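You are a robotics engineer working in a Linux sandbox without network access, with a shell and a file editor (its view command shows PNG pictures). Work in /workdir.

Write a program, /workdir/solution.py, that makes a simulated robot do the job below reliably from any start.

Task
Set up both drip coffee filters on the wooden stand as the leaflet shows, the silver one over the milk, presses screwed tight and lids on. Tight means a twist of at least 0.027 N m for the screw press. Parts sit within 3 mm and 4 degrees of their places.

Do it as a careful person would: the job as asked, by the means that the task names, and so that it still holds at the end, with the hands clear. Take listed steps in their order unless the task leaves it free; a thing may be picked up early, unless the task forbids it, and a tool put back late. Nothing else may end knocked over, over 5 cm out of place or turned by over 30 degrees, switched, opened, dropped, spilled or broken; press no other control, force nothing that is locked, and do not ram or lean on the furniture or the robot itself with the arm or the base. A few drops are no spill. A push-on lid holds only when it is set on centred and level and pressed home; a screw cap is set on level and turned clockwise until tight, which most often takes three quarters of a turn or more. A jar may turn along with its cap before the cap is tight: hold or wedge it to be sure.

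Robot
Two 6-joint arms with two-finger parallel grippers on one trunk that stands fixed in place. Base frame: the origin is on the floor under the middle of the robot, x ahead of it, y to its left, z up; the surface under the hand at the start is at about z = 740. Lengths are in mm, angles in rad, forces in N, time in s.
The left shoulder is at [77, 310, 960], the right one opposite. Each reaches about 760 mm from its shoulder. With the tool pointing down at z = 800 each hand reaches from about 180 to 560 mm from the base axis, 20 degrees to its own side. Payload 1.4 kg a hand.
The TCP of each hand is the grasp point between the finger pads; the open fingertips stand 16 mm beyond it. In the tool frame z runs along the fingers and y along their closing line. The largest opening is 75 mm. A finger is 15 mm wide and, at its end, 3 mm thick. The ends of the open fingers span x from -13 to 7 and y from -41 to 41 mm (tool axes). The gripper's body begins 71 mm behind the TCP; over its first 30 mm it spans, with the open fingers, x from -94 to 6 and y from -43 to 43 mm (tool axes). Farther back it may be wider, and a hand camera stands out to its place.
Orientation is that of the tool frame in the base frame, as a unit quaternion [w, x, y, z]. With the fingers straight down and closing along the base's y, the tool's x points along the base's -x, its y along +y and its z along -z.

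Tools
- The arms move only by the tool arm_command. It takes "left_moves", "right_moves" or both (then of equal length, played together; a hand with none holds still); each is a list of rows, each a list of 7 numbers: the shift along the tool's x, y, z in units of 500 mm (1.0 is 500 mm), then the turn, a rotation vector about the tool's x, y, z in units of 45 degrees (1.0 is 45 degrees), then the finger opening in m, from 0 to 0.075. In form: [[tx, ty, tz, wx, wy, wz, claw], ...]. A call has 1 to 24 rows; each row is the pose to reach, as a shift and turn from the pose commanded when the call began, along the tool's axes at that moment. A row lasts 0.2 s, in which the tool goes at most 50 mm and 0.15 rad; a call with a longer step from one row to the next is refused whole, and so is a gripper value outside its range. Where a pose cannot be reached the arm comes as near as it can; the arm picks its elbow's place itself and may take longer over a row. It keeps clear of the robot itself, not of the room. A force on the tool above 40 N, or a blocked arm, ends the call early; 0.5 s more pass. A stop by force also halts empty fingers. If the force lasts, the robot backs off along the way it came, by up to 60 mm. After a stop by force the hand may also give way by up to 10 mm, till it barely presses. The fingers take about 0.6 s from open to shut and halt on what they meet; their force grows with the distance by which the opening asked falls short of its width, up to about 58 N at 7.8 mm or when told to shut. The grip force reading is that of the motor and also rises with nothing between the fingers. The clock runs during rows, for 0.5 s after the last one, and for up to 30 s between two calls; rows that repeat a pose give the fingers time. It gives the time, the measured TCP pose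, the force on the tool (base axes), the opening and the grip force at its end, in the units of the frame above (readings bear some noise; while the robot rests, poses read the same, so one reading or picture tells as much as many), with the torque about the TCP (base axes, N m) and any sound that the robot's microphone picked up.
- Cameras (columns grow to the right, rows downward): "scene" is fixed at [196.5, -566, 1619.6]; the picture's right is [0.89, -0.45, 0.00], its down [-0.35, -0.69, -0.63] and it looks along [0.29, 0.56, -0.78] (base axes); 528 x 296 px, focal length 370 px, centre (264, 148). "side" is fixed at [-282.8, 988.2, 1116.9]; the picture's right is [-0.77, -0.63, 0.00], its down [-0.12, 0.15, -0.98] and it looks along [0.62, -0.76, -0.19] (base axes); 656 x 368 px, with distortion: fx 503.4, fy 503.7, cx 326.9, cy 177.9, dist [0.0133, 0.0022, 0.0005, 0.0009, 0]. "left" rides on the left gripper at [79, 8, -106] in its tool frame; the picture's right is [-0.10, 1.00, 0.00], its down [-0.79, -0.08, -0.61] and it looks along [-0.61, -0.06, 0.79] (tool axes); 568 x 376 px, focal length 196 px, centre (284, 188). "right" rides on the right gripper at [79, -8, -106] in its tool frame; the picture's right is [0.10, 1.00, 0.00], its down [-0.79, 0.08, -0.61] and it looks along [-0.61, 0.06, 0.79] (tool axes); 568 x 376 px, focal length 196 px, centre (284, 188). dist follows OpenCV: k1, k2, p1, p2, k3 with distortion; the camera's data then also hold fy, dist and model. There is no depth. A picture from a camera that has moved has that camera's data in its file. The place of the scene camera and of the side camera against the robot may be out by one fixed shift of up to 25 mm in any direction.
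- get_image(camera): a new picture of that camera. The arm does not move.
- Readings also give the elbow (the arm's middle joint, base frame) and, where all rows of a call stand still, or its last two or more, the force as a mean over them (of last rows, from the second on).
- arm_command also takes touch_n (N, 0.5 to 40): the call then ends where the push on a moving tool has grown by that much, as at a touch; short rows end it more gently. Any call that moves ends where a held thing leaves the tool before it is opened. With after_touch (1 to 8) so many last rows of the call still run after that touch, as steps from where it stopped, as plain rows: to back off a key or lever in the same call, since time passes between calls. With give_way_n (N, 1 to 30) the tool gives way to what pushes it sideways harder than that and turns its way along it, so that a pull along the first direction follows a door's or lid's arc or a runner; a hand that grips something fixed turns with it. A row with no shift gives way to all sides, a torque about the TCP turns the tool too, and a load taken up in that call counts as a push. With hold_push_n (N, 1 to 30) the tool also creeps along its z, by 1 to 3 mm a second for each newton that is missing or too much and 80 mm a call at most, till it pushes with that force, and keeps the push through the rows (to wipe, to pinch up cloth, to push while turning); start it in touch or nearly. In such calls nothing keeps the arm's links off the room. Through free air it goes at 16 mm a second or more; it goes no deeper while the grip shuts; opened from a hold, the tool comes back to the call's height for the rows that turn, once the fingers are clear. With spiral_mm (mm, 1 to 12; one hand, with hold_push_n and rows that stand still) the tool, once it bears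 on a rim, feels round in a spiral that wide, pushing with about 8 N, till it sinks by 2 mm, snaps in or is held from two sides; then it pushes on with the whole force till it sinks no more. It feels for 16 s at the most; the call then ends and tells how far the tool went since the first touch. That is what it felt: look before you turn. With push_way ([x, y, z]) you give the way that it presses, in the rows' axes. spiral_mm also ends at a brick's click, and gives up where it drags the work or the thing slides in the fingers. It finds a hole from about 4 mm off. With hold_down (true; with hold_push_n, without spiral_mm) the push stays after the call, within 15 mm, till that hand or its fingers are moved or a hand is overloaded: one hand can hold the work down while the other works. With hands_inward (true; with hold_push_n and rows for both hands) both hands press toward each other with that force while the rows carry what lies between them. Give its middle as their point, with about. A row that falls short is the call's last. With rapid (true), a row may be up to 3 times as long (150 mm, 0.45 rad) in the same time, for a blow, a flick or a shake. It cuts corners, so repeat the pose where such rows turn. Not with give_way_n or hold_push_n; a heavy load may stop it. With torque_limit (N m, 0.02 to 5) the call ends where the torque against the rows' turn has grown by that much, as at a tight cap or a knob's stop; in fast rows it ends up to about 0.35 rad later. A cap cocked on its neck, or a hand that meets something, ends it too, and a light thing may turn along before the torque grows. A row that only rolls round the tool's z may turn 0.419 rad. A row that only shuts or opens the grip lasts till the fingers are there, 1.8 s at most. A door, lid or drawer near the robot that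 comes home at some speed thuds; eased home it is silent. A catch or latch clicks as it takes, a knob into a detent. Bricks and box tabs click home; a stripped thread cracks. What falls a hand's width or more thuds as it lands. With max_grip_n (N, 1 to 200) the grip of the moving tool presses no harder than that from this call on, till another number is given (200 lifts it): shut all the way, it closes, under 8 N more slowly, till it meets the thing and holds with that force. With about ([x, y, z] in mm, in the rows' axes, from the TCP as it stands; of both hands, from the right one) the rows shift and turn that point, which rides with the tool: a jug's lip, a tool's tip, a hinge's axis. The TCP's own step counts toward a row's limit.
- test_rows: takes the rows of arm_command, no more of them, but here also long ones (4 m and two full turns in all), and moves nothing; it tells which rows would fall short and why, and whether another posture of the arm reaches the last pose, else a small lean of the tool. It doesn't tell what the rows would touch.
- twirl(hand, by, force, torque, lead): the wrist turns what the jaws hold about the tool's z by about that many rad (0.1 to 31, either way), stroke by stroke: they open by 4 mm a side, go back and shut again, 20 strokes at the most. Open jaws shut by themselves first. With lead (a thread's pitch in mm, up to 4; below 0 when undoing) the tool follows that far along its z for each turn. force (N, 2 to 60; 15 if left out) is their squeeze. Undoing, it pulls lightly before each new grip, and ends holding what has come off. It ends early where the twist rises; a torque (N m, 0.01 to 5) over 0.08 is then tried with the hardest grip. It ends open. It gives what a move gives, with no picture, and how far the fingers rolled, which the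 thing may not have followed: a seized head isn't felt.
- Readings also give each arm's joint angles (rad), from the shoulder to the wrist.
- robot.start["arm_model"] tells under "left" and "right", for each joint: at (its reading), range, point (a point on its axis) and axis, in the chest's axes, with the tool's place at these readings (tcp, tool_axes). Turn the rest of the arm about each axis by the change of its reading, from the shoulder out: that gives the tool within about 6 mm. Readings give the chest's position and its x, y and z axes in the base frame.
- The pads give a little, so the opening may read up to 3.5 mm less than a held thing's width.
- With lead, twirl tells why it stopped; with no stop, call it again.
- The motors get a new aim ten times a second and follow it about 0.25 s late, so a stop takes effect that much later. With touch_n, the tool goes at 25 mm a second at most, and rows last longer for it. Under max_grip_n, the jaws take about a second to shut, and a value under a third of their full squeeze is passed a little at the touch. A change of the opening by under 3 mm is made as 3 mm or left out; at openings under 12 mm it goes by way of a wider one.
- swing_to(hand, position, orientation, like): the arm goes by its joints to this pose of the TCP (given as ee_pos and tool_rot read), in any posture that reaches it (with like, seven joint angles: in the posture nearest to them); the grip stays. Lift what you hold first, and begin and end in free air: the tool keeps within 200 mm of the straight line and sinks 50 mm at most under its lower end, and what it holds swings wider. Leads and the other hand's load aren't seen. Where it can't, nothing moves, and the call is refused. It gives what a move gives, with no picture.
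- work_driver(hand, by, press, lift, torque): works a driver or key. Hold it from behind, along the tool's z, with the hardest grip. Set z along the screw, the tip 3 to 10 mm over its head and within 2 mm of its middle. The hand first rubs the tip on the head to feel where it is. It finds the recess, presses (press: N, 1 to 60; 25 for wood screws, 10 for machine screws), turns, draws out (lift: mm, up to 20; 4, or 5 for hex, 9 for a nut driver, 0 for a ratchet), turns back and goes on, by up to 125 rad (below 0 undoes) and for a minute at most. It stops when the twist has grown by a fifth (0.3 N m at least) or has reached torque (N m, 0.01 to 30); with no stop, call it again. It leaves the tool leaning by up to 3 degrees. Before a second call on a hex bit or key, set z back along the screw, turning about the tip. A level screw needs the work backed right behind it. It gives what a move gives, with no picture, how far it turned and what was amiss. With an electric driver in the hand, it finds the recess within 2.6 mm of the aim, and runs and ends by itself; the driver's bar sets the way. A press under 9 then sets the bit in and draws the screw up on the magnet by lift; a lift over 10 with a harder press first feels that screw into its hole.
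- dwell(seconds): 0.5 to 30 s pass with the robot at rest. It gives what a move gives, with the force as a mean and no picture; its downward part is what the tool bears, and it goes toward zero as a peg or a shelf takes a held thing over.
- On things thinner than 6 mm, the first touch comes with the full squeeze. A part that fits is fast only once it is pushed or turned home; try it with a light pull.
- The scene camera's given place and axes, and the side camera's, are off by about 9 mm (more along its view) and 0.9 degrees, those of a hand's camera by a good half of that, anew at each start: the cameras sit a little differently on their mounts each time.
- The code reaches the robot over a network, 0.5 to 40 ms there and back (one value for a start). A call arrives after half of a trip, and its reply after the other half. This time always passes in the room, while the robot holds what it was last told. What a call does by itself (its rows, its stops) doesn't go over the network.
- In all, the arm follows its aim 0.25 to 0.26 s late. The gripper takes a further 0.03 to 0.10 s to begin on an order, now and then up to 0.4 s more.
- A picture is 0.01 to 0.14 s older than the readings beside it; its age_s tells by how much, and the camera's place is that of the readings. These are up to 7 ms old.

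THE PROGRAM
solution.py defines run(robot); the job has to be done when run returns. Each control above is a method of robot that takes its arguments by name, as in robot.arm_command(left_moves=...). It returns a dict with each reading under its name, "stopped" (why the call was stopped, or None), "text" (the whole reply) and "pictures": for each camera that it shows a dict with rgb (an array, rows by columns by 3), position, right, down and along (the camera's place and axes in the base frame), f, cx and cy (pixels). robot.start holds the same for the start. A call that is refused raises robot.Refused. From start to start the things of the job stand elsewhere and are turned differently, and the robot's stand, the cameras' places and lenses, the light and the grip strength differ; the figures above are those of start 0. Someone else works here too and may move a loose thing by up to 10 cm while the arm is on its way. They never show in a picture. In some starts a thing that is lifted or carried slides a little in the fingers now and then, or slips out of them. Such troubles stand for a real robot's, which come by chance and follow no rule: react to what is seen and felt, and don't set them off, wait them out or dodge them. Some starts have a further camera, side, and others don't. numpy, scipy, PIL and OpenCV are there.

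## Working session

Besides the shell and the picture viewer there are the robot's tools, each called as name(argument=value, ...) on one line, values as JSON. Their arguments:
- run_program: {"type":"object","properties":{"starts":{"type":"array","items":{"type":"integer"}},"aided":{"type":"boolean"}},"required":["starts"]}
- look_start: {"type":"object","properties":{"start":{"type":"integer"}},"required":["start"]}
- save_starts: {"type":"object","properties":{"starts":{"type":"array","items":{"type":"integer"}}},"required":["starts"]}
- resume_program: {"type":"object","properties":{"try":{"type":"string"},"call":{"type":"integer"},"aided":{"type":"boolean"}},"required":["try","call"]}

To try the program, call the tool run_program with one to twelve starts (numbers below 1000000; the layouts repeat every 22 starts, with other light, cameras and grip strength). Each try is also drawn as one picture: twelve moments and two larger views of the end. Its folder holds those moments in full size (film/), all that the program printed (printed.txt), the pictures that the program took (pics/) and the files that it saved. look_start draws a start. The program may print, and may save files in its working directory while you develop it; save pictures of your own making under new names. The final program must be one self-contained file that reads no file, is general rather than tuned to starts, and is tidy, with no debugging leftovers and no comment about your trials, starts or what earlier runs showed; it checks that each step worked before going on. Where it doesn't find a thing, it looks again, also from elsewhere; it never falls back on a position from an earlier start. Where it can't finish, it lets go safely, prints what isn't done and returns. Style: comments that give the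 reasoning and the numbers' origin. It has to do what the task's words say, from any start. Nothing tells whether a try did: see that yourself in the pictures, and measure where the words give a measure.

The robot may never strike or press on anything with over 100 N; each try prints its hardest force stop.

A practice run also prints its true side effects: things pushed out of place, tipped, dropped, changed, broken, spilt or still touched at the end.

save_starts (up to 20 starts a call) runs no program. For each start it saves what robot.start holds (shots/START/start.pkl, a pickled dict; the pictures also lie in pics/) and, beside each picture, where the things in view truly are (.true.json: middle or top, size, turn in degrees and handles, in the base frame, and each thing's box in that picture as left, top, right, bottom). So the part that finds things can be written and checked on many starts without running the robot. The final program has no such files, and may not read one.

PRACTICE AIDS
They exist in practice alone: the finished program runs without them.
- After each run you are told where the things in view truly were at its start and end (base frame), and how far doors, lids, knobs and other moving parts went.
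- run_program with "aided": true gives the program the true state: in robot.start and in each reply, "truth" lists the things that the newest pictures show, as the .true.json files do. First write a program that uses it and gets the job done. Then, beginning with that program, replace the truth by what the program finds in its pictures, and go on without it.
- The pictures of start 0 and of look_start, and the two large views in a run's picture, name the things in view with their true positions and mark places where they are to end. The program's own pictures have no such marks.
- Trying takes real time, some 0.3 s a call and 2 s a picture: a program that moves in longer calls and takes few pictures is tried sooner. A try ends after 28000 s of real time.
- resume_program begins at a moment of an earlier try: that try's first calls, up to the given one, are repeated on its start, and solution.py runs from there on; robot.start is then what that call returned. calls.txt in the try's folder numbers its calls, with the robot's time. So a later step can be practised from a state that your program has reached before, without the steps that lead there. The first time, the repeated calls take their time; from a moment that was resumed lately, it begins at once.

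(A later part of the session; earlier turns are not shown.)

```bash
cd /workdir && cat src/a_geometry.py src/b_things.py
```

```text
import copy
import itertools
from dataclasses import dataclass

import cv2
import numpy as np

UP = np.array([0.0, 0.0, 1.0])
TABLE = 740.0
BOARD = 748.0


def rot(vector):
    return cv2.Rodrigues(np.asarray(vector, float))[0]


def rotvec(matrix):
    skew = np.array([matrix[2, 1] - matrix[1, 2], matrix[0, 2] - matrix[2, 0], matrix[1, 0] - matrix[0, 1]]) / 2
    sine = norm(skew)
    return skew if sine < 1e-9 else skew * np.arctan2(sine, (np.trace(matrix) - 1) / 2) / sine


def norm(vector):
    return np.linalg.norm(vector, axis=-1)


def unit(vector):
    return vector / (norm(vector)[..., None] + 1e-12)


def nearest_rotation(matrix):
    u, _, v = np.linalg.svd(matrix)
    return u @ v


def leaning(axis):
    """The shortest turn that takes the vertical to this axis."""
    return rot(unit(np.cross(UP, axis)) * np.arccos(np.clip(axis[2], -1, 1)))


def facing(yaw, tilt):
    """The tool pointing down, tipped forward by tilt and headed along yaw (degrees), its jaws level."""
    return rot(UP * np.radians(yaw)) @ rot([0, -np.radians(tilt), 0]) @ np.diag([-1.0, 1.0, -1.0])


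JOINTS = [0, 1, 3, 4, 5, 6]


class Chain:
    def __init__(self, start, hand):
        model, chest = start["arm_model"][hand], np.array(start["chest position"])
        self.zero = np.array(model["at"])[JOINTS]
        self.low, self.high = np.array(model["range"])[JOINTS].T
        self.points = np.array(model["point"])[JOINTS] + chest
        self.axes = unit(np.array(model["axis"])[JOINTS])
        self.tcp = np.array(model["tcp"]) + chest
        self.tool = nearest_rotation(np.array(model["tool_axes"]).T)
        # Restate the chain with the first joint at 0 and the three wrist axes square to each other.
        square = self.zero.copy()
        square[0], square[4] = 0, np.pi / 2
        self.tcp, self.tool, self.points, self.axes = self.forward(square)
        self.zero = square
        self.wrist = self.points[5] + self.axes[5] * ((self.points[4] - self.points[5]) @ self.axes[5])
        self.wrist_axes = np.array([self.axes[3], self.axes[4], np.cross(self.axes[3], self.axes[4])]).T

    def forward(self, q):
        turn, shift, points, axes = np.eye(3), np.zeros(3), [], []
        for point, axis, angle in zip(self.points, self.axes, q - self.zero):
            points.append(turn @ point + shift)
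            axes.append(turn @ axis)
            turn = turn @ rot(axis * angle)
            shift = points[-1] - turn @ point
        return turn @ self.tcp + shift, turn @ self.tool, np.array(points), np.array(axes)

    def inverse(self, position, tool):
        turn = tool @ self.tool.T
        wrist = position + turn @ (self.wrist - self.tcp) - self.points[0]
        yaw = np.arctan2(wrist[1], wrist[0])
        back = rot(-UP * yaw)
        m = self.wrist_axes.T @ back @ turn @ self.wrist_axes
        pitch, swing, roll = np.arctan2(-m[1, 2], m[2, 2]), np.arcsin(m[0, 2]), np.arctan2(m[0, 1], m[0, 0])
        # Shoulder and elbow make a triangle in the arm's plane, written here as complex numbers z + ix.
        flat = lambda v: complex(v[2], v[0])
        upper, fore = flat(self.points[2] - self.points[1]), flat(self.points[3] - self.points[2])
        goal = flat(back @ wrist + self.points[0] - self.points[1])
        goal -= flat(self.wrist - self.points[3]) * np.exp(1j * pitch)
        cosine = (abs(goal) ** 2 - abs(upper) ** 2 - abs(fore) ** 2) / (2 * abs(upper) * abs(fore))
        if abs(cosine) > 1:
            return None
        elbow = np.arccos(cosine) - np.angle(fore / upper)
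        shoulder = np.angle(goal / (upper + fore * np.exp(1j * elbow)))
        return self.zero + [yaw * self.axes[0, 2], shoulder, elbow, pitch - shoulder - elbow, swing, roll]


@dataclass(eq=False)
class Shape:
    """A round part, measured up from its foot."""

    name: str
    rims: list
    walls: list
    discs: list
    height: float
    rise: float
    entry: float
    grip_height: float
    grip_width: float
    opening: float
    leeway: tuple
    weight: float = 0.3


ALL, NEAR, FAR = 0, 1, -1
GLASS = Shape("glass", rims=[(28.2, 82, ALL), (24.6, 82, ALL), (27.5, 0.5, NEAR)], walls=[(28, 0, 82)], discs=[],
              height=82, rise=0, entry=10, grip_height=58, grip_width=55.5, opening=70, leeway=(3, 5), weight=1.6)
SAUCER = Shape("saucer", rims=[(40, 8, FAR), (39.7, 6.4, NEAR), (27.5, 17, FAR), (29.3, 17, NEAR), (29.2, 8.3, NEAR)],
               walls=[(23.5, 0, 6), (40, 6, 8), (29.3, 8, 17)], discs=[(40, 7)],
               height=17, rise=76, entry=6, grip_height=15.5, grip_width=58.8, opening=72, leeway=(3, 2.3))
CHAMBER = Shape("chamber", rims=[(24.1, 52, ALL), (25.7, 0.4, NEAR)], walls=[(26, 0, 52)], discs=[(26, 0)],
                height=52, rise=8, entry=9, grip_height=34, grip_width=51.5, opening=65, leeway=(3, 4))
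PRESS = Shape("press", rims=[(21.8, 2, FAR), (21.8, 0, NEAR), (6.8, 33, FAR)],
              walls=[(22, 0, 2), (4.4, 2, 21), (7, 21, 33)], discs=[(22, 1), (7, 32)],
              height=33, rise=21, entry=31, grip_height=30, grip_width=13.8, opening=23, leeway=(2.5, 2.3))
LID = Shape("lid", rims=[(29, 6, FAR), (29, 5, NEAR), (6.2, 24.3, FAR), (6.4, 13.5, NEAR)],
            walls=[(22.5, 0, 5), (29, 5, 6), (6.5, 13, 25)], discs=[(29, 5.5), (18, 9.5), (6.5, 24)],
            height=25, rise=47, entry=5, grip_height=21.5, grip_width=12.8, opening=30, leeway=(2.5, 2.3))

STAND_HALF = np.array([115.0, 60.0])
STAND_TOP = 761.0
RECESS_FLOOR = 751.0
RECESS_RADIUS = 29.4
RECESS_AT = 60.0


class Unknown:
    """Numbers that the pictures refine: how far they now lie from their prior, and how far they may."""

    def __init__(self, spread):
        self.spread = np.array(spread, float)
        self.value = np.zeros(len(self.spread))


class Thing:
    def __init__(self, position, turn):
        self.put(position, turn, np.zeros(6))

    def put(self, position, turn, spread, axes=np.eye(3)):
        self.prior, self.axes, self.error = (np.array(position, float), turn), axes, Unknown(spread)

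    def renew(self, position, turn, spread):
        """Stay here, but be drawn toward that pose."""
        value = np.concatenate([self.position - position, rotvec(self.turn @ turn.T)])
        self.put(position, turn, spread)
        self.error.value += value * (self.error.spread > 0)

    def loosen(self, spread):
        self.put(self.position, self.turn, spread)

    @property
    def position(self):
        return self.prior[0] + self.axes @ self.error.value[:3]

    @property
    def turn(self):
        return rot(self.axes @ self.error.value[3:]) @ self.prior[1]

    def twists(self):
        return np.vstack([slides(self.axes.T), turns(self.position, self.axes.T)])


def slides(directions):
    return np.hstack([directions, np.zeros_like(directions)])


def turns(points, directions):
    return np.hstack([np.cross(points, directions), directions])


def line(start, end, count):
    share = (np.arange(count) + 0.5)[:, None] / count
    return np.hstack([start + share * np.subtract(end, start), np.tile(unit(np.subtract(end, start)), (count, 1))])


def arc(radius, height, start, end, count):
    angle = start + (end - start) * (np.arange(count) + 0.5) / count
    c, s, zero = np.cos(angle), np.sin(angle), np.zeros(count)
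    return np.array([radius * c, radius * s, zero + height, -s, c, zero]).T


def outline(shape, distance, step):
    """Points and tangents of the edges seen from this distance along x, one every step mm."""
    pieces = []
    for radius, height, side in shape.rims:
        graze = np.arccos(radius / max(distance, radius))
        start, end = {ALL: (0, 2 * np.pi), NEAR: (-graze, graze), FAR: (graze, 2 * np.pi - graze)}[side]
        pieces.append(arc(radius, height, start, end, int(np.ceil(radius * (end - start) / step))))
    for radius, low, high in shape.walls:
        if high - low > 7:
            x = radius ** 2 / max(distance, radius)
            for y in np.sqrt(radius ** 2 - x ** 2) * np.array([1, -1]):
                pieces.append(line([x, y, low], [x, y, high], int(np.ceil((high - low) / step))))
    return pieces


def toward(eye, position, axis):
    """Axes with z along the part's axis and x toward the eye, and the eye's distance from that axis."""
    across = np.cross(axis, eye - position)
    y = unit(across)
    return np.stack([np.cross(y, axis), y, axis + 0 * y], -1), norm(across)


def beyond(a, b):
    """The distance from a square corner, from the distances outside of its two faces; below 0 inside."""
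    return np.hypot(np.maximum(a, 0), np.maximum(b, 0)) + np.minimum(np.maximum(a, b), 0)


class Part(Thing):
    def __init__(self, name, shape, position=np.zeros(3), axis=UP):
        super().__init__(position, leaning(axis))
        self.name, self.shape = name, shape
        self.below, self.seated, self.tight = None, False, False

    @property
    def axis(self):
        return self.turn[:, 2]

    @property
    def lean(self):
        return np.degrees(np.arccos(min(self.axis[2], 1)))

    def edges(self, eye, step):
        frame, distance = toward(eye, self.position, self.axis)
        local = np.vstack(outline(self.shape, distance, step))
        return self.position + local[:, :3] @ frame.T, local[:, 3:] @ frame.T

    def distance(self, points):
        local = (points - self.position) @ self.turn
        out, up = norm(local[..., :2]), local[..., 2]
        return np.min([beyond(out - radius, np.maximum(low - up, up - high)) for radius, low, high in self.shape.walls], 0)

    def may_hide(self, eye, thing):
        aside = norm(np.cross(unit(thing.position - eye), self.position - eye))
        return self.shape is not GLASS and (aside < 130 or isinstance(thing, Stand))

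    def hides(self, eye, points):
        hidden = np.zeros(len(points), bool)
        start, way = (points - self.position) @ self.turn, unit(eye - points) @ self.turn
        for radius, height in self.shape.discs:
            far = (height - start[:, 2]) / (way[:, 2] + 1e-9)
            hidden |= (far > 1) & (norm(start[:, :2] + far[:, None] * way[:, :2]) < radius - 0.5)
        a, b = (way[:, :2] ** 2).sum(1), (start[:, :2] * way[:, :2]).sum(1)
        for radius, low, high in self.shape.walls:
            square = b ** 2 - a * ((start[:, :2] ** 2).sum(1) - (radius - 0.3) ** 2)
            for sign in (1, -1):
                far = (sign * np.sqrt(abs(square)) - b) / a
                height = start[:, 2] + far * way[:, 2]
                hidden |= (square > 0) & (far > 1) & (height > low) & (height < high) & (far < norm(eye - points))
        return hidden


class Box(Thing):
    def __init__(self, centre, yaw, half, top):
        super().__init__([*centre, TABLE], rot(UP * yaw))
        self.half, self.top = np.array(half), top

    def distance(self, points):
        outside = abs((points - self.position) @ self.turn)[..., :2] - self.half
        return beyond(beyond(outside[..., 0], outside[..., 1]), points[..., 2] - self.top)


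class Stand(Box):
    name = "stand"

    def __init__(self, centre, yaw):
        super().__init__(centre, yaw, STAND_HALF, STAND_TOP)

    def recess(self, side):
        return self.position + self.turn @ [side * RECESS_AT, 0, RECESS_FLOOR - TABLE]

    def edges(self, eye, step):
        eye, top = (eye - self.position) @ self.turn, STAND_TOP - TABLE
        corners = STAND_HALF * [[1, 1], [-1, 1], [-1, -1], [1, -1]]
        pieces = [arc(RECESS_RADIUS, top, 0, 2 * np.pi, int(185 / step)) + [x, 0, 0, 0, 0, 0]
                  for x in (RECESS_AT, -RECESS_AT)]
        for a, b in zip(corners, np.roll(corners, -1, 0)):
            seen = (eye[:2] - a) @ unit(a + b) > 0
            for height in (top, 1.2) if seen else (top,):
                pieces.append(line([*a, height], [*b, height], int(norm(b - a) / step / 2)))
        local = np.vstack(pieces)
        return self.position + local[:, :3] @ self.turn.T, local[:, 3:] @ self.turn.T

    def may_hide(self, eye, thing):
        return thing is not self

    def hides(self, eye, points):
        local = (points - self.position) @ self.turn
        return (abs(local[:, :2]) < STAND_HALF - 1).all(1) & (local[:, 2] < STAND_TOP - TABLE - 0.5)


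# One finger in the tool frame, y counted from its inner face.
FINGER_BACK = np.array([[6.5, 2.2, 13.5], [6.5, 7.1, -12.5], [6.5, 24.0, -52.0]])
FINGER_FACE = np.array([[-6.0, 0, 11.5], [-14.0, 0, 3.0], [-26.0, 0, -14.5]])
FINGER_HULL = np.array([[7, 0, 16], [7, 3, 16], [-8, 0, 16], [-8, 3, 16], [7, 8, -13], [7, 0, -62], [7, 27, -62],
                        [-62, 0, -62], [-62, 27, -62]], float)
PALM_HULL = np.array([[x, y, z] for x in (7, -94) for y in (-62, 62) for z in (-58, -130)], float)


def on_finger(points, side, opening):
    return (points + [0, opening / 2, 0]) * [1, side, 1]


def finger_edges(opening):
    pieces = []
    for side in (1, -1):
        for corners in (FINGER_BACK, FINGER_FACE):
            corners = on_finger(corners, side, opening)
            pieces += [line(a, b, int(norm(b - a) / 3)) for a, b in zip(corners, corners[1:])]
    return np.vstack(pieces)


def grid(*steps):
    return np.stack(np.meshgrid(*steps, indexing="ij"), -1).reshape(-1, len(steps))


def hand_balls(opening):
    """The hand as balls in the tool frame, one row of x, y, z and radius each."""
    finger = [[x, y, z, 0] for z in (16, 8, 0, -8, -16, -26, -36, -47, -58)
              for x in np.linspace(7, np.interp(z, [-58, 16], [-60, -8]), 3)
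              for y in (opening / 2, opening / 2 + np.interp(z, [-58, -13, 16], [26, 7.5, 3]))]
    rack = grid([-3, -30, -56, -83], [0, 25, opening / 2 + 22], [-72, -92], [11])
    half = np.vstack([finger, rack])
    body = grid([-44], [0], [-115, -150, -190, -230], [48])
    camera = [[30, 0, -125, 12], [55, 0, -122, 12], [85, 5, -113, 19], [85, -5, -113, 19]]
    return np.vstack([half, half * [1, -1, 1, 1], body, camera])
```

```bash
cd /workdir && cat src/c_vision.py
```

```text
class Hand:
    """How one arm and its camera truly lie against their readings."""

    def __init__(self, start, name):
        self.name, self.chain = name, Chain(start, name)
        self.side = 1 if name == "left" else -1
        position, tool = self.chain.forward(np.array(start["arm_model"][name]["at"])[JOINTS])[:2]
        eye, look = camera_of(start["pictures"][name])
        self.mount = (eye - position) @ tool, tool.T @ look
        self.mount_shift = np.zeros(3)
        self.error = Unknown([0.006] * 3 + [0.05] * 3 + [15] * 3 + [0.5] * 3 + [0.006] * 3 + [0.015] * 2)
        self.play = np.zeros(6)

    def footing(self):
        turn, shoulder = rot([*self.error.value[15:], 0]), self.chain.points[0]
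        return turn, self.error.value[6:9] + shoulder - turn @ shoulder

    def forward(self, q):
        turn, shift = self.footing()
        position, tool, points, axes = self.chain.forward(q + self.error.value[:6])
        return turn @ position + shift, turn @ tool, points @ turn.T + shift, axes @ turn.T

    def inverse(self, position, tool):
        turn, shift = self.footing()
        q = self.chain.inverse((position - shift) @ turn, turn.T @ tool)
        return None if q is None else q - self.error.value[:6]

    def camera(self, position, tool):
        value = self.error.value
        return position + tool @ (self.mount[0] + self.mount_shift + value[9:12]), tool @ rot(value[12:15]) @ self.mount[1]


def camera_of(picture):
    axes = np.array([picture["right"], picture["down"], picture["along"]], float)
    return np.array(picture["position"], float), nearest_rotation(axes.T)


def sample(image, pixels):
    flat = (pixels.reshape(-1, 2) - 0.5).astype(np.float32)
    # remap takes at most 32767 rows or columns.
    padded = np.vstack([flat, np.zeros((256 - len(flat) % 256, 2), np.float32)]).reshape(-1, 256, 2)
    values = cv2.remap(image, padded, None, cv2.INTER_LINEAR, borderMode=cv2.BORDER_REPLICATE)
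    return values.reshape(padded.shape[0] * 256, -1)[:len(flat)].reshape(pixels.shape[:-1] + (values[0, 0].size,))


class View:
    def __init__(self, hand, picture, opening):
        self.hand, self.opening = hand, opening
        self.focal, self.centre = picture["f"], np.array([picture["cx"], picture["cy"]])
        self.image = cv2.GaussianBlur(picture["rgb"].astype(np.float32), (0, 0), 0.6)
        eye, look = camera_of(picture)
        tool = look @ hand.mount[1].T
        self.q = hand.chain.inverse(eye - tool @ hand.mount[0], tool) + hand.play
        self.error = Unknown([0.003, 0.002, 0.002, 0.003, 0.003, 0.003])
        self.others = []
        self.update()
        self.mask_hand()

    def update(self):
        self.position, self.tool, points, axes = self.hand.forward(self.q + self.error.value)
        self.eye, self.look = self.hand.camera(self.position, self.tool)
        self.joint_twists = turns(points, axes)
        self.hand_twists = np.vstack([self.joint_twists, slides(np.eye(3)), slides(self.tool.T),
                                      turns(self.eye, self.tool.T), turns(points[0], np.eye(3)[:2])])

    def mask_hand(self):
        self.free, self.field = np.ones(self.image.shape[:2], np.uint8), None
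        for hull in (PALM_HULL, on_finger(FINGER_HULL, 1, self.opening), on_finger(FINGER_HULL, -1, self.opening)):
            pixels = self.project(self.position + hull @ self.tool.T)[0]
            cv2.fillConvexPoly(self.free, cv2.convexHull(pixels.astype(np.int32)), 0)
        self.free = cv2.erode(self.free, np.ones((7, 7), np.uint8), borderValue=0)

    def project(self, points):
        local = (points - self.eye) @ self.look
        depth = np.maximum(local[..., 2], 1)
        return local[..., :2] / depth[..., None] * self.focal + self.centre, depth

    def ground(self, pixels, height):
        rays = np.hstack([(pixels - self.centre) / self.focal, np.ones((len(pixels), 1))]) @ self.look.T
        return self.eye + rays * ((height - self.eye[2]) / np.minimum(rays[:, 2], -1e-6))[:, None]

    def shows(self, pixels):
        index = np.clip(pixels, 0, np.array(self.free.shape[::-1]) - 1).astype(int)
        return self.free[index[..., 1], index[..., 0]] > 0

    def colours(self, points):
        pixels = self.project(points)[0]
        return sample(self.image, pixels), self.shows(pixels)

    def normals(self, points, tangents):
        pixels, depth = self.project(points)
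        along = unit(self.project(points + 0.1 * tangents)[0] - pixels)
        return pixels, along[..., ::-1] * [1, -1], depth

    def find_edges(self, pixels, normals, reach):
        steps = np.arange(-reach - 1, reach + 1.1, 0.5)
        lines = pixels[:, None] + normals[:, None] * steps[:, None]
        profile = sum(sample(self.image, lines + normals[:, None, ::-1] * [k, -k]) for k in (-1, 0, 1)) / 3
        slope = norm(profile[:, 2:] - profile[:, :-2])
        before, here, after, steps = slope[:, :-2], slope[:, 1:-1], slope[:, 2:], steps[2:-2]
        merit = ((here > before) & (here >= after)) * np.sqrt(here) * np.exp(-(steps / reach) ** 2)
        best = np.arange(len(pixels)), merit.argmax(1)
        bend = np.minimum(before[best] - 2 * here[best] + after[best], -1e-6)
        offset = steps[best[1]] + 0.25 * (before[best] - after[best]) / bend
        strength = np.where(merit[best] > 0, here[best], 0)
        return pixels + normals * np.where(strength > 0, offset, 0)[:, None], strength ** 2 / (strength ** 2 + 8 ** 2)

    def directions(self, blur, others):
        """The direction of the edge near each pixel as a doubled angle, scaled by how sure it is, and the mask."""
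        if self.field is None:
            across, down = (cv2.Sobel(self.image, cv2.CV_32F, *way, scale=1 / 8) for way in ((1, 0), (0, 1)))
            xx, yy, xy = (across * across).sum(2), (down * down).sum(2), (across * down).sum(2)
            sure = self.free / (xx + yy + 6 ** 2)
            self.field = np.dstack([(yy - xx) * sure, -2 * xy * sure, self.free])
        field = self.field.copy()
        for other in others:
            pixels, depth = self.project(other.edges(self.eye, 8)[0])
            if depth.min() > 20:
                hull = cv2.convexHull(pixels.astype(np.int32))
                cv2.fillConvexPoly(field, hull, 0)
                cv2.polylines(field, [hull], True, 0, 3)
        return cv2.GaussianBlur(field, (0, 0), blur)

    def misfit(self, points, targets, normals):
        pixels, depth = self.project(points)
        inward = -((pixels - self.centre) * normals).sum(1, keepdims=True)
        pull = np.hstack([normals * self.focal, inward]) @ self.look.T / depth[:, None]
        return ((pixels - targets) * normals).sum(1), np.hstack([pull, np.cross(points, pull)])


def visible(view, thing, others):
    """The points of the thing's edges that the view can show, in the thing's own axes, their pixels and normals."""
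    points, tangents = thing.edges(view.eye, 3.5 * norm(view.eye - thing.position) / view.focal)
    pixels, normals, _ = view.normals(points, tangents)
    keep = view.shows(pixels)
    for other in [*others, *view.others]:
        if keep.any() and other.may_hide(view.eye, thing):
            keep &= ~other.hides(view.eye, points)
    return (points[keep] - thing.position) @ thing.turn, pixels[keep], normals[keep]


def match(view, thing, others, reach):
    local, pixels, normals = visible(view, thing, others)
    targets, weights = view.find_edges(pixels, normals, reach)
    return local, targets, normals, weights


def adjust(matches, owners, scales):
    """Gauss-Newton steps on the owners' errors. An edge that misses by over scale pixels counts less and less."""
    unknowns = [owner.error for owner in owners]
    ends = np.cumsum([len(unknown.value) for unknown in unknowns])
    where = {owner: np.arange(end - len(owner.error.value), end) for owner, end in zip(owners, ends)}
    stiffness = 1 / np.maximum(np.concatenate([unknown.spread for unknown in unknowns]), 1e-5) ** 2
    for scale in scales:
        normal = np.diag(stiffness)
        gradient = stiffness * np.concatenate([unknown.value for unknown in unknowns])
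        for view, thing, local, targets, normals, weights in matches:
            miss, wrench = view.misfit(thing.position + local @ thing.turn.T, targets, normals)
            weights = weights / (1 + (miss / scale) ** 2) / (2 * min(scale, 1)) ** 2
            moves = {thing: thing.twists(), view: -view.joint_twists, view.hand: -view.hand_twists}
            index = np.concatenate([where[owner] for owner in moves if owner in where])
            jacobian = wrench @ np.vstack([moves[owner] for owner in moves if owner in where]).T
            normal[np.ix_(index, index)] += (jacobian.T * weights) @ jacobian
            gradient[index] += jacobian.T @ (weights * miss)
        step = np.linalg.solve(normal, -gradient)
        for owner in owners:
            owner.error.value += step[where[owner]]
        for view in {found[0] for found in matches}:
            view.update()


def fit(views, things, reaches, others=(), also=(), still=False):
    """Draw the things' edges onto the pictures' edges, looking fewer pixels aside each round."""
    for reach in reaches:
        matches = [(view, thing, *match(view, thing, [*things, *others], reach)) for view in views for thing in things]
        matches = [found for found in matches if len(found[2])]
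        adjust(matches, [*things, *also], [0.2 + reach / 6] * (0 if still else 3))
    for thing in things:
        thing.agreement, thing.points_seen = 0.0, sum(len(found[2]) for found in matches if found[1] is thing)
    for view, thing, local, targets, normals, weights in matches:
        miss = view.misfit(thing.position + local @ thing.turn.T, targets, normals)[0]
        thing.agreement += (weights * np.exp(-miss ** 2 / 2)).sum() / thing.points_seen


def register(view, things, others, owners, span=14):
    """Slide the things' whole outline over the picture to where it fits best, and let the owners' errors follow.

    A rim has look-alikes a few pixels away, which would catch a search that begins edge by edge."""
    outlines = [visible(view, thing, [*things, *others]) for thing in things]
    pixels, normals = (np.vstack([found[k] for found in outlines]) for k in (1, 2))
    shifts = grid(*[np.arange(-span, span + 1.0)] * 2)
    seen = sample(view.directions(1.0, ()), pixels + shifts[:, None])
    scores = seen[..., 0] @ (normals[:, 1] ** 2 - normals[:, 0] ** 2) - 2 * seen[..., 1] @ normals.prod(1)
    shift = shifts[scores.argmax()]
    adjust([(view, thing, local, pixels + shift, normals, np.ones(len(local)))
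            for thing, (local, pixels, normals) in zip(things, outlines)], owners, (30, 30))


def likeness(views, shape, positions, axes, blur, others=()):
    """For each of many poses, how well the pictures' edges run along the shape's: about 0 by chance, 1 at best."""
    total = np.zeros((2, len(positions), len(outline(shape, 100, 10))))
    for view in views:
        frames, distances = toward(view.eye, positions, axes)
        field, size = view.directions(blur, others), norm(view.eye - positions.mean(0)) / view.focal
        pieces = outline(shape, max(np.median(distances), 50), max(4 * size, 5))
        local = np.vstack(pieces).astype(np.float32)
        means = np.repeat(np.diag([1 / len(piece) for piece in pieces]), [len(piece) for piece in pieces], 0)
        frames, origins = (frames.transpose(0, 2, 1) @ view.look).astype(np.float32), (positions - view.eye) @ view.look
        for first in range(0, len(positions), 1000):
            some = slice(first, first + 1000)
            points = local[:, :3] @ frames[some] + origins[some, None].astype(np.float32)
            tangents = local[:, 3:] @ frames[some]
            flat = points[..., :2] / np.maximum(points[..., 2:], 1)
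            along = (tangents[..., :2] - flat * tangents[..., 2:]).view(np.complex64)[..., 0]
            seen = sample(field, flat * np.float32(view.focal) + view.centre.astype(np.float32))
            doubled = along * along / (abs(along) ** 2 + 1e-9)
            total[:, some] += np.array([seen[..., 0] * doubled.real + seen[..., 1] * doubled.imag, seen[..., 2]]) @ means
    # Each rim and wall counts alike, and by the root of its score, so that one long straight edge can't carry a shape.
    weights = total[1] + 0.1 * len(views)
    scores = np.maximum(total[0] / weights, 0)
    weights *= np.sqrt([len(piece) for piece in pieces])
    return (np.sqrt(scores) * weights).sum(1) / weights.sum(1)


def fit_camera_mount(views):
    """Shift the camera on its mount till the fingers' outline lies where these pictures, all with one opening, have it."""
    hand = views[0].hand
    # The fingers are dark in every picture, the background in few.
    merged = copy.copy(views[0])
    merged.image = np.sort([view.image.max(2) for view in views], 0)[-2]
    edges = finger_edges(merged.opening)
    points, tangents = merged.position + edges[:, :3] @ merged.tool.T, edges[:, 3:] @ merged.tool.T

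    def outline_from(shift):
        return merged.normals(points - merged.tool @ shift, tangents)[:2]

    def contrast(shift):
        pixels, normals = outline_from(shift)
        return abs(sample(merged.image, pixels + 2 * normals) - sample(merged.image, pixels - 2 * normals)).sum()

    shift = np.array(max(itertools.product(np.arange(-18, 19, 3.0), repeat=3), key=contrast))
    for reach in (5, 3, 2, 2):
        pixels, normals = outline_from(shift)
        targets, weights = merged.find_edges(pixels, normals, reach)
        miss, wrench = merged.misfit(points - merged.tool @ shift, targets, normals)
        weights = np.sqrt(weights / (1 + (miss / (reach / 4)) ** 2))
        shift += np.linalg.lstsq(wrench[:, :3] @ merged.tool * weights[:, None], miss * weights, rcond=None)[0]
    hand.mount_shift = shift
    for view in views:
        view.update()
        view.mask_hand()
```

```bash
cd /workdir && cat src/d_arm.py src/e_finding.py src/f_planning.py
```

```text
class Trouble(Exception):
    """A step went wrong in a way that a fresh look and another go may mend."""


OPEN = 75.0
STIFFNESS = np.array([80, 80, 80, 10, 10, 10]) * 1000.0
FRICTION = np.array([3.6, 4.5, 5.5, 4.6, 5.0, 5.0]) / 1000
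PLAY = np.array([2.2, 0, 0, 0.4, 0.7, 0.4]) / 1000
FRICTION_PER_REACH = np.array([0, 0.018, 0, 0, 0, 0]) / 1000


def between(start, end, shares):
    turn = rotvec(end[1] @ start[1].T)
    return [(start[0] + (end[0] - start[0]) * share, rot(turn * share) @ start[1]) for share in shares]


def gap(start, end):
    """The way between two poses in mm, with a turn counted at the 300 mm from the fingertips to the wrist."""
    return max(norm(end[0] - start[0]), 300 * norm(rotvec(end[1] @ start[1].T)))


def eased(count):
    share = np.arange(1, count + 1) / count
    return share / 2 + (1 - np.cos(np.pi * share)) / 4


class Arm(Hand):
    def __init__(self, robot, name):
        super().__init__(robot.start, name)
        self.robot, self.reading = robot, robot.start
        self.command = self.q
        self.rest = self.chain.forward(self.q)[:2]
        self.opening = OPEN
        self.lift = 0.0
        self.droop = np.zeros(6)
        self.trim = np.zeros(6)
        self.held = self.hold = None

    def read(self, key):
        return np.array(self.reading[f"{self.name}_{key}"])

    @property
    def motors(self):
        return self.read("joint angles")[JOINTS]

    @property
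    def q(self):
        return self.motors + self.play

    @property
    def pose(self):
        return self.forward(self.q + self.trim)[:2]

    def bearing(self, point):
        x, y, _ = point - self.chain.points[0]
        return np.degrees(np.arctan2(y, x))

    def solve(self, pose):
        q = self.inverse(*pose)
        inside = q is not None and (q > self.chain.low + 0.06).all() and (q < self.chain.high - 0.06).all()
        return q - self.trim if inside and q[2] > 0.45 else None

    def send(self, commands, turned_at=None, **limits):
        links = self.q if turned_at is None else turned_at
        for first in range(0, len(commands), 24):
            origin, axes = self.chain.forward(self.command)[:2]
            poses = [self.chain.forward(q)[:2] for q in commands[first:first + 24]]
            rows = [[*((p - origin) @ axes / 500).tolist(), *(rotvec(axes.T @ r) / (np.pi / 4)).tolist(),
                     self.opening / 1000] for p, r in poses]
            self.reading = self.robot.arm_command(**{self.name + "_moves": rows}, **limits)
            self.command = commands[first:first + 24][-1]
            self.play = np.clip(links - self.motors, -PLAY, PLAY)
            if self.reading["stopped"]:
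                self.command = self.motors
                raise Trouble(f"the {self.name} arm was stopped: {self.reading['stopped']}")

    def balance(self, q, lift):
        """The command that holds these joint angles while the hand bears this many N, and the friction about it."""
        position, _, points, axes = self.forward(q)
        torque = np.cross(axes, position - points)[:, 2] * lift
        return q + self.droop + torque / STIFFNESS, FRICTION + FRICTION_PER_REACH * norm((points[3] - points[0])[:2])

    def follow(self, poses, lift=None, free=True):
        lifts = np.linspace(self.lift, self.lift if lift is None else lift, len(poses) + 1)[1:]
        commands, last, way, run = [self.command], self.q, np.zeros(6), np.zeros(6)
        for pose, self.lift in zip(poses, lifts):
            q = self.solve(pose)
            if q is None:
                raise Trouble(f"the {self.name} arm can't reach {pose[0].round()}")
            moves = abs(q - last) > 0.0009
            run = np.where(moves & (np.sign(q - last) != way), 0, run) + moves * abs(q - last)
            way, last = np.where(moves, np.sign(q - last), way), np.where(moves, q, last)
            centre, friction = self.balance(q, self.lift)
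            command = centre + way * (friction + PLAY)
            rows = int(gap(self.chain.forward(commands[-1]), self.chain.forward(command)) / 42) + 1
            commands += list(np.linspace(commands[-1], command, rows + 1)[1:])
        self.send(commands[1:] + commands[-1:], last - way * run)
        if free:
            self.droop += (q - self.q) * np.interp(run, [0.003, 0.005, 0.2], [0, 0.25, 0.5])

    def move(self, *stops, speed=30.0, **how):
        poses = [self.pose]
        for stop in stops:
            rows = gap(poses[-1], stop) / speed
            poses += between(poses[-1], stop, eased(int(rows + 2.5)))
        self.follow(poses[1:], **how)

    def nudge(self, point, way):
        """Shift this point of the hand by a small level way with the wrist alone, whose steps are the finest."""
        q = self.q + self.trim
        points, axes = self.forward(q)[2:]
        step = np.zeros(6)
        step[3:5] = np.linalg.solve(np.cross(axes, point - points)[3:5, :2].T, way[:2])
        self.follow([self.forward(q + step * share)[:2] for share in (0.6, 1)], free=False)

    def grip(self, opening, **limits):
        self.send([self.balance(self.q, self.lift)[0]])
        self.opening = opening
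        self.send([self.command], **limits)

    def look(self):
        picture = self.robot.get_image(camera=self.name)["pictures"][self.name]
        return View(self, picture, float(self.read("grip_width")))


def brown_patch(view):
    """The ground points of the largest patch of the stand's brown in the middle of the table."""
    red, green, blue = cv2.blur(view.image, (3, 3)).transpose(2, 0, 1) + 1
    brown = (red > 1.24 * green) & (red < 2.2 * green) & (green < 1.65 * blue) & (red > 50) & (view.free > 0)
    brown = cv2.morphologyEx(brown.astype(np.uint8), cv2.MORPH_OPEN, np.ones((5, 5), np.uint8))
    patches = [view.ground(contour[:, 0] + 0.5, (TABLE + STAND_TOP) / 2)[:, :2].astype(np.float32)
               for contour in cv2.findContours(brown, cv2.RETR_EXTERNAL, cv2.CHAIN_APPROX_NONE)[0]]
    patches = [patch for patch in patches if norm(patch - [500, 0]).max() < 380]
    return max(patches, key=cv2.contourArea, default=None)


def sight_stand(view):
    """The stand as this one view alone has it, or None."""
    patch = brown_patch(view)
    if patch is None:
        return None
    centre, sides, angle = cv2.minAreaRect(patch)
    if not (190 < max(sides) < 310 and 100 < min(sides) < 190):
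        return None
    stand = Stand(centre, np.radians(angle + 90 * (sides[1] > sides[0])))
    stand.loosen([20, 20, 20, 0.06, 0.06, 0.1])
    fit([view], [stand], (10, 8, 5, 3, 2))
    return stand if stand.agreement > 0.6 else None


def calibrate(views):
    """Find the stand, and with it, as a target of known size, the errors of the arms that took these views."""
    sightings = [(view, stand) for view in views for stand in [sight_stand(view)] if stand]
    hands = list(dict.fromkeys(view.hand for view in views))
    if any(sum(view.hand is hand for view, _ in sightings) < 2 for hand in hands):
        return None
    heading = sightings[0][1].turn[:, 0]
    stand = Stand(np.median([seen.position[:2] for _, seen in sightings], 0), np.arctan2(heading[1], heading[0]))
    stand.loosen([50, 50, 0, 0, 0, 0.3])
    matches = []
    for view, seen in sightings:
        local, *found = match(view, seen, [], 2)
        matches.append((view, stand, local if seen.turn[:, 0] @ heading > 0 else local * [-1, -1, 1], *found))
    adjust(matches, [stand, *hands, *dict(sightings)], (30, 30, 10, 3, 1, 1))
    for view in views:
        view.update()
    fit(views, [stand], (6, 4, 2), also=[*hands, *views])
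    return stand


LEANS = np.array([UP] + [rot(UP * way) @ rot([0.28, 0, 0]) @ UP for way in np.radians(np.arange(0, 360, 30))])


def settle_on(views, part, positions, axes, others):
    """Move the part to the likeliest of these poses and refine that. Gives how sure that find is, 0 to 1."""
    best = likeness(views, part.shape, positions, axes, 1.2, others).argmax()
    part.put(positions[best], leaning(axes[best]), [5, 5, 3, 0.1, 0.1, 0])
    fit(views, [part], (4, 2), others)
    return part.agreement * likeness(views, part.shape, part.position[None], part.axis[None], 0.7, others)[0]


def candidates(views, shape, known, clutter):
    """The likeliest places for this shape on the views' side of the table, upright or leaning off a board."""
    hand = views[0].hand
    places = grid(np.arange(280, 740, 4), hand.side * np.arange(-40, 560, 4), [BOARD - 2])
    places = places[norm((places - hand.chain.points[0])[:, :2]) < REACH]
    for thing in known + clutter:
        places = places[thing.distance(places + 10 * UP) > 0]
    scores = likeness(views, shape, places, np.tile(UP, (len(places), 1)), 1.3, known)
    near = grid(*[np.linspace(-1, 1, 9) * (6 + shape.height / 8)] * 2, [0])
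    axes = np.repeat(LEANS, len(near), 0)
    for _ in range(5):
        place = places[scores.argmax()]
        scores[norm(places - place) < 30] = -1
        feet = place + np.tile(near, (len(LEANS), 1)) - (axes - UP) * [1, 1, 0] * shape.height / 2
        part = Part("", shape)
        sureness = settle_on(views, part, feet, axes, known)
        middle = part.position + part.axis * shape.height / 2
        if norm((middle - hand.chain.points[0])[:2]) < REACH and all(
                thing.distance(part.position + 10 * UP) > 0 for thing in known + clutter):
            yield sureness, part, silverness(views, part)


REACH = 690.0


def silverness(views, part):
    """Above 0 for what belongs to the silver filter. The presses are alike, so the left one does."""
    if part.shape is PRESS:
        return part.position[1]
    ratios = []
    for view in views:
        frame = toward(view.eye, part.position, part.axis)[0]
        spots = [[6, 0, 22], [25, 0, 14]] if part.shape is GLASS else [[10, y, part.shape.height / 3] for y in (-12, 12)]
        (first, second), shown = view.colours(part.position + np.array(spots) @ frame.T)
        if shown.all() and part.shape is GLASS:
            # Milk is a lit surface 22 mm up over a shaded wall (1.5 times as bright); an empty glass is nearly even.
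            ratios.append(first.sum() / second.sum() / 1.33)
        elif shown.all():
            # Red paint gives 3 times as much red as green, steel about as much.
            ratios.append(1.8 * (first[1] + second[1]) / (first[0] + second[0]))
    return np.median(ratios) - 1 if ratios else 0.0


def find_trug(views):
    """The blue trug as two boxes, its rim and the washing heaped in it, or none."""
    cells = grid(np.arange(250, 850, 4), np.arange(-850, 850, 4), [TRUG_RIM])
    shown, blue = np.zeros(len(cells)), np.zeros(len(cells))
    for view in views:
        colours, seen = view.colours(cells)
        shown += seen
        blue += seen & (colours[:, 2] > 1.25 * colours[:, 0]) & (colours[:, 1] > colours[:, 0])
    points = cells[(shown >= 3) & (blue == shown), :2].astype(np.float32)
    if len(points) < 200:
        return []
    points = points[norm(points - np.median(points, 0)) < 260]
    centre, sides, angle = cv2.minAreaRect(points)
    return [Box(centre, np.radians(angle), np.array(sides) / 2 + 2 - inset, top)
            for inset, top in ((0, TRUG_RIM), (25, TRUG_RIM + 35))]


TRUG_RIM = 825.0


def find_parts(views, missing, known, clutter):
    """Search for these parts. What is found is blanked out for the rest. Gives those that weren't found."""
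    known, lost = list(known), []
    for shape in (SAUCER, LID, CHAMBER, PRESS, GLASS):
        wanted = [part for part in missing if part.shape is shape]
        if not wanted:
            continue
        pool = [entry for hand in {view.hand for view in views}
                for entry in candidates([view for view in views if view.hand is hand], shape, known, clutter)]
        finds = []
        for sureness, seen, silver in sorted(pool, key=lambda entry: -entry[0]):
            if sureness > 0.2 and all(norm(seen.position - other.position) > 40 for _, other in finds):
                finds.append((silver, seen))
        note("pool", shape.name, sorted([round(float(e[0]), 2) for e in pool])[::-1][:4], [round(float(f[0]), 2) for f in finds[:2]])
        finds = sorted(finds[:len(wanted)], key=lambda find: -find[0])
        if len(finds) < len(wanted):
            lost += wanted
            continue
        for part, (_, seen) in zip(wanted, finds):
            part.put(seen.position, seen.turn, [5, 5, 3, 0.1, 0.1, 0])
            known.append(part)
    return lost


PAD = np.array([2.5, 0.0, 11.0])
CRUISE = BOARD + GLASS.height + 10
SINK = 5.0
TILTS = range(10, 76, 5)


def planned_hold(shape, tilt):
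    """A hold is the part's foot and its axis in the tool frame. This one has the pads on the axis at grip height."""
    axis = facing(0, tilt)[2]
    return PAD - axis * shape.grip_height, axis


def stance(hold, position, axis, yaw):
    """The tool's pose that has a part held so at this position and along this axis, the hand headed along yaw."""
    foot, up = hold
    across = unit([0, 1, 0] - up[1] * up)
    tool = leaning(axis) @ rot(UP * np.radians(yaw)) @ np.array([np.cross(across, up), across, up])
    return position - tool @ foot, tool


def raised(pose, height):
    return pose[0] + UP * height, pose[1]


def backed(pose, distance):
    """Drawn back halfway between straight up and along the fingers, which lifts the low camera as it goes."""
    return pose[0] + unit(UP - pose[1][:, 2]) * distance, pose[1]


def part_balls(shape, hold):
    foot, axis = hold
    radius = max(wall[0] for wall in shape.walls)
    ring = arc(radius, 0, 0, 2 * np.pi, 12)[:, :3] @ leaning(axis).T
    return np.hstack([foot + np.vstack([ring, np.zeros(3)]), np.zeros((13, 1))])


def clearances(poses, balls, obstacles, floor=BOARD):
    """For each pose, how near these balls of the hand come to the obstacles and, all but the fingers, to the floor."""
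    points = np.array([position + balls[:, :3] @ tool.T for position, tool in poses])
    nearest = np.where(balls[:, 3] > 0, points[..., 2] - floor, np.inf)
    for obstacle in obstacles:
        nearest = np.minimum(nearest, obstacle.distance(points))
    return (nearest - balls[:, 3]).min(1)


def strain(arm, poses, balls, obstacles, floor=BOARD):
    """What speaks against working through these poses: 0 is easy, 10 tight, infinity out of the question."""
    joints = [arm.solve(pose) for pose in poses]
    if any(q is None for q in joints):
        return np.inf
    room = clearances(poses, balls, obstacles, floor).min()
    if room < 0:
        return np.inf
    return max(16 - room, 0) ** 2 / 10 + 25 * max(1.2 - joints[0][2], 0)


def best_heading(arm, shape, hold, position, axis, obstacles, hover):
    """The strain and the yaw of the easiest way to have the part there, come down to it by hover mm, and draw back."""
    balls, options = hand_balls(shape.opening), []
    for aside in range(-80, 81, 10):
        yaw = arm.bearing(position) + aside
        pose = stance(hold, position, axis, yaw)
        poses = [pose, raised(pose, hover), backed(pose, 35), backed(pose, 75)]
        tilt = np.degrees(np.arccos(-pose[1][2, 2]))
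        liking = abs(aside) / 30 + abs(tilt - 28) / 15
        options.append((strain(arm, poses, balls, obstacles, min(BOARD, position[2])) + liking, yaw))
    return min(options)


def route(arm, goal, obstacles):
    """The stops of the lowest way to the goal, up, across and down, that keeps 25 mm clear once it is under way."""
    start, balls = arm.pose, hand_balls(max(arm.opening, arm.read("grip_width")))
    if arm.held:
        balls = np.vstack([balls, part_balls(arm.held.shape, arm.hold) + [0, 0, 0, 12]])

    def lifted(pose, height):
        pose = raised(pose, max(height - pose[0][2], 0))
        inward = unit((arm.chain.points[0] - pose[0]) * [1, 1, 0])
        for _ in range(20):
            if arm.solve(pose) is not None:
                break
            pose = pose[0] + 8 * inward, pose[1]
        return pose

    lowest = CRUISE - min((balls[:, :3] @ tool[2] - balls[:, 3]).min() for _, tool in (start, goal))
    options = []
    for height in np.arange(lowest, 1081, 20):
        stops = [start, lifted(start, height), lifted(goal, height), goal]
        poses = [start] + [pose for a, b in zip(stops, stops[1:])
                           for pose in between(a, b, np.linspace(0, 1, int(gap(a, b) / 15) + 2)[1:])]
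        if all(arm.solve(pose) is not None for pose in poses[1:]):
            room, points = clearances(poses, balls, obstacles, TABLE), np.array([pose[0] for pose in poses])
            wanted = np.minimum(room[0] + 0.4 * norm(points - start[0]), room[-1] + 0.4 * norm(points - goal[0]))
            shortfall = (np.minimum(wanted, 25) - room).max()
            options.append((shortfall + (height - lowest) / 30, [b for a, b in zip(stops, stops[1:]) if gap(a, b) > 1]))
            if shortfall <= 1:
                break
    if not options:
        raise Trouble(f"the {arm.name} arm has no way to {goal[0].round()}")
    note("route", round(min(option[0] for option in options)), len(options))
    return min(options, key=lambda option: option[0])[1] or [goal]


def about(pose, point, angle):
    """The pose swung by this many degrees round the vertical through the point."""
    turn = rot(UP * np.radians(angle))
    return point + turn @ (pose[0] - point), turn @ pose[1]


def widest_stroke(arm, tilt, position, obstacles):
    """The degrees through which the hand can turn a press at this position in one go, and the yaw to begin at."""
    yaws = arm.bearing(position) + np.arange(90, -91, -5)
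    poses = [stance(planned_hold(PRESS, tilt), position, UP, yaw) for yaw in yaws]
    rooms = clearances([raised(pose, -SINK) for pose in poses], hand_balls(PRESS.opening), obstacles)
    best, run = (0, 0.0), []
    for yaw, pose, room in zip(yaws, poses, rooms):
        q = arm.solve(pose)
        fits = room > 10 and q is not None and q[2] > 0.65
        run = run + [yaw] if fits else []
        best = max(best, (run[0] - yaw, run[0])) if run else best
    return best
```

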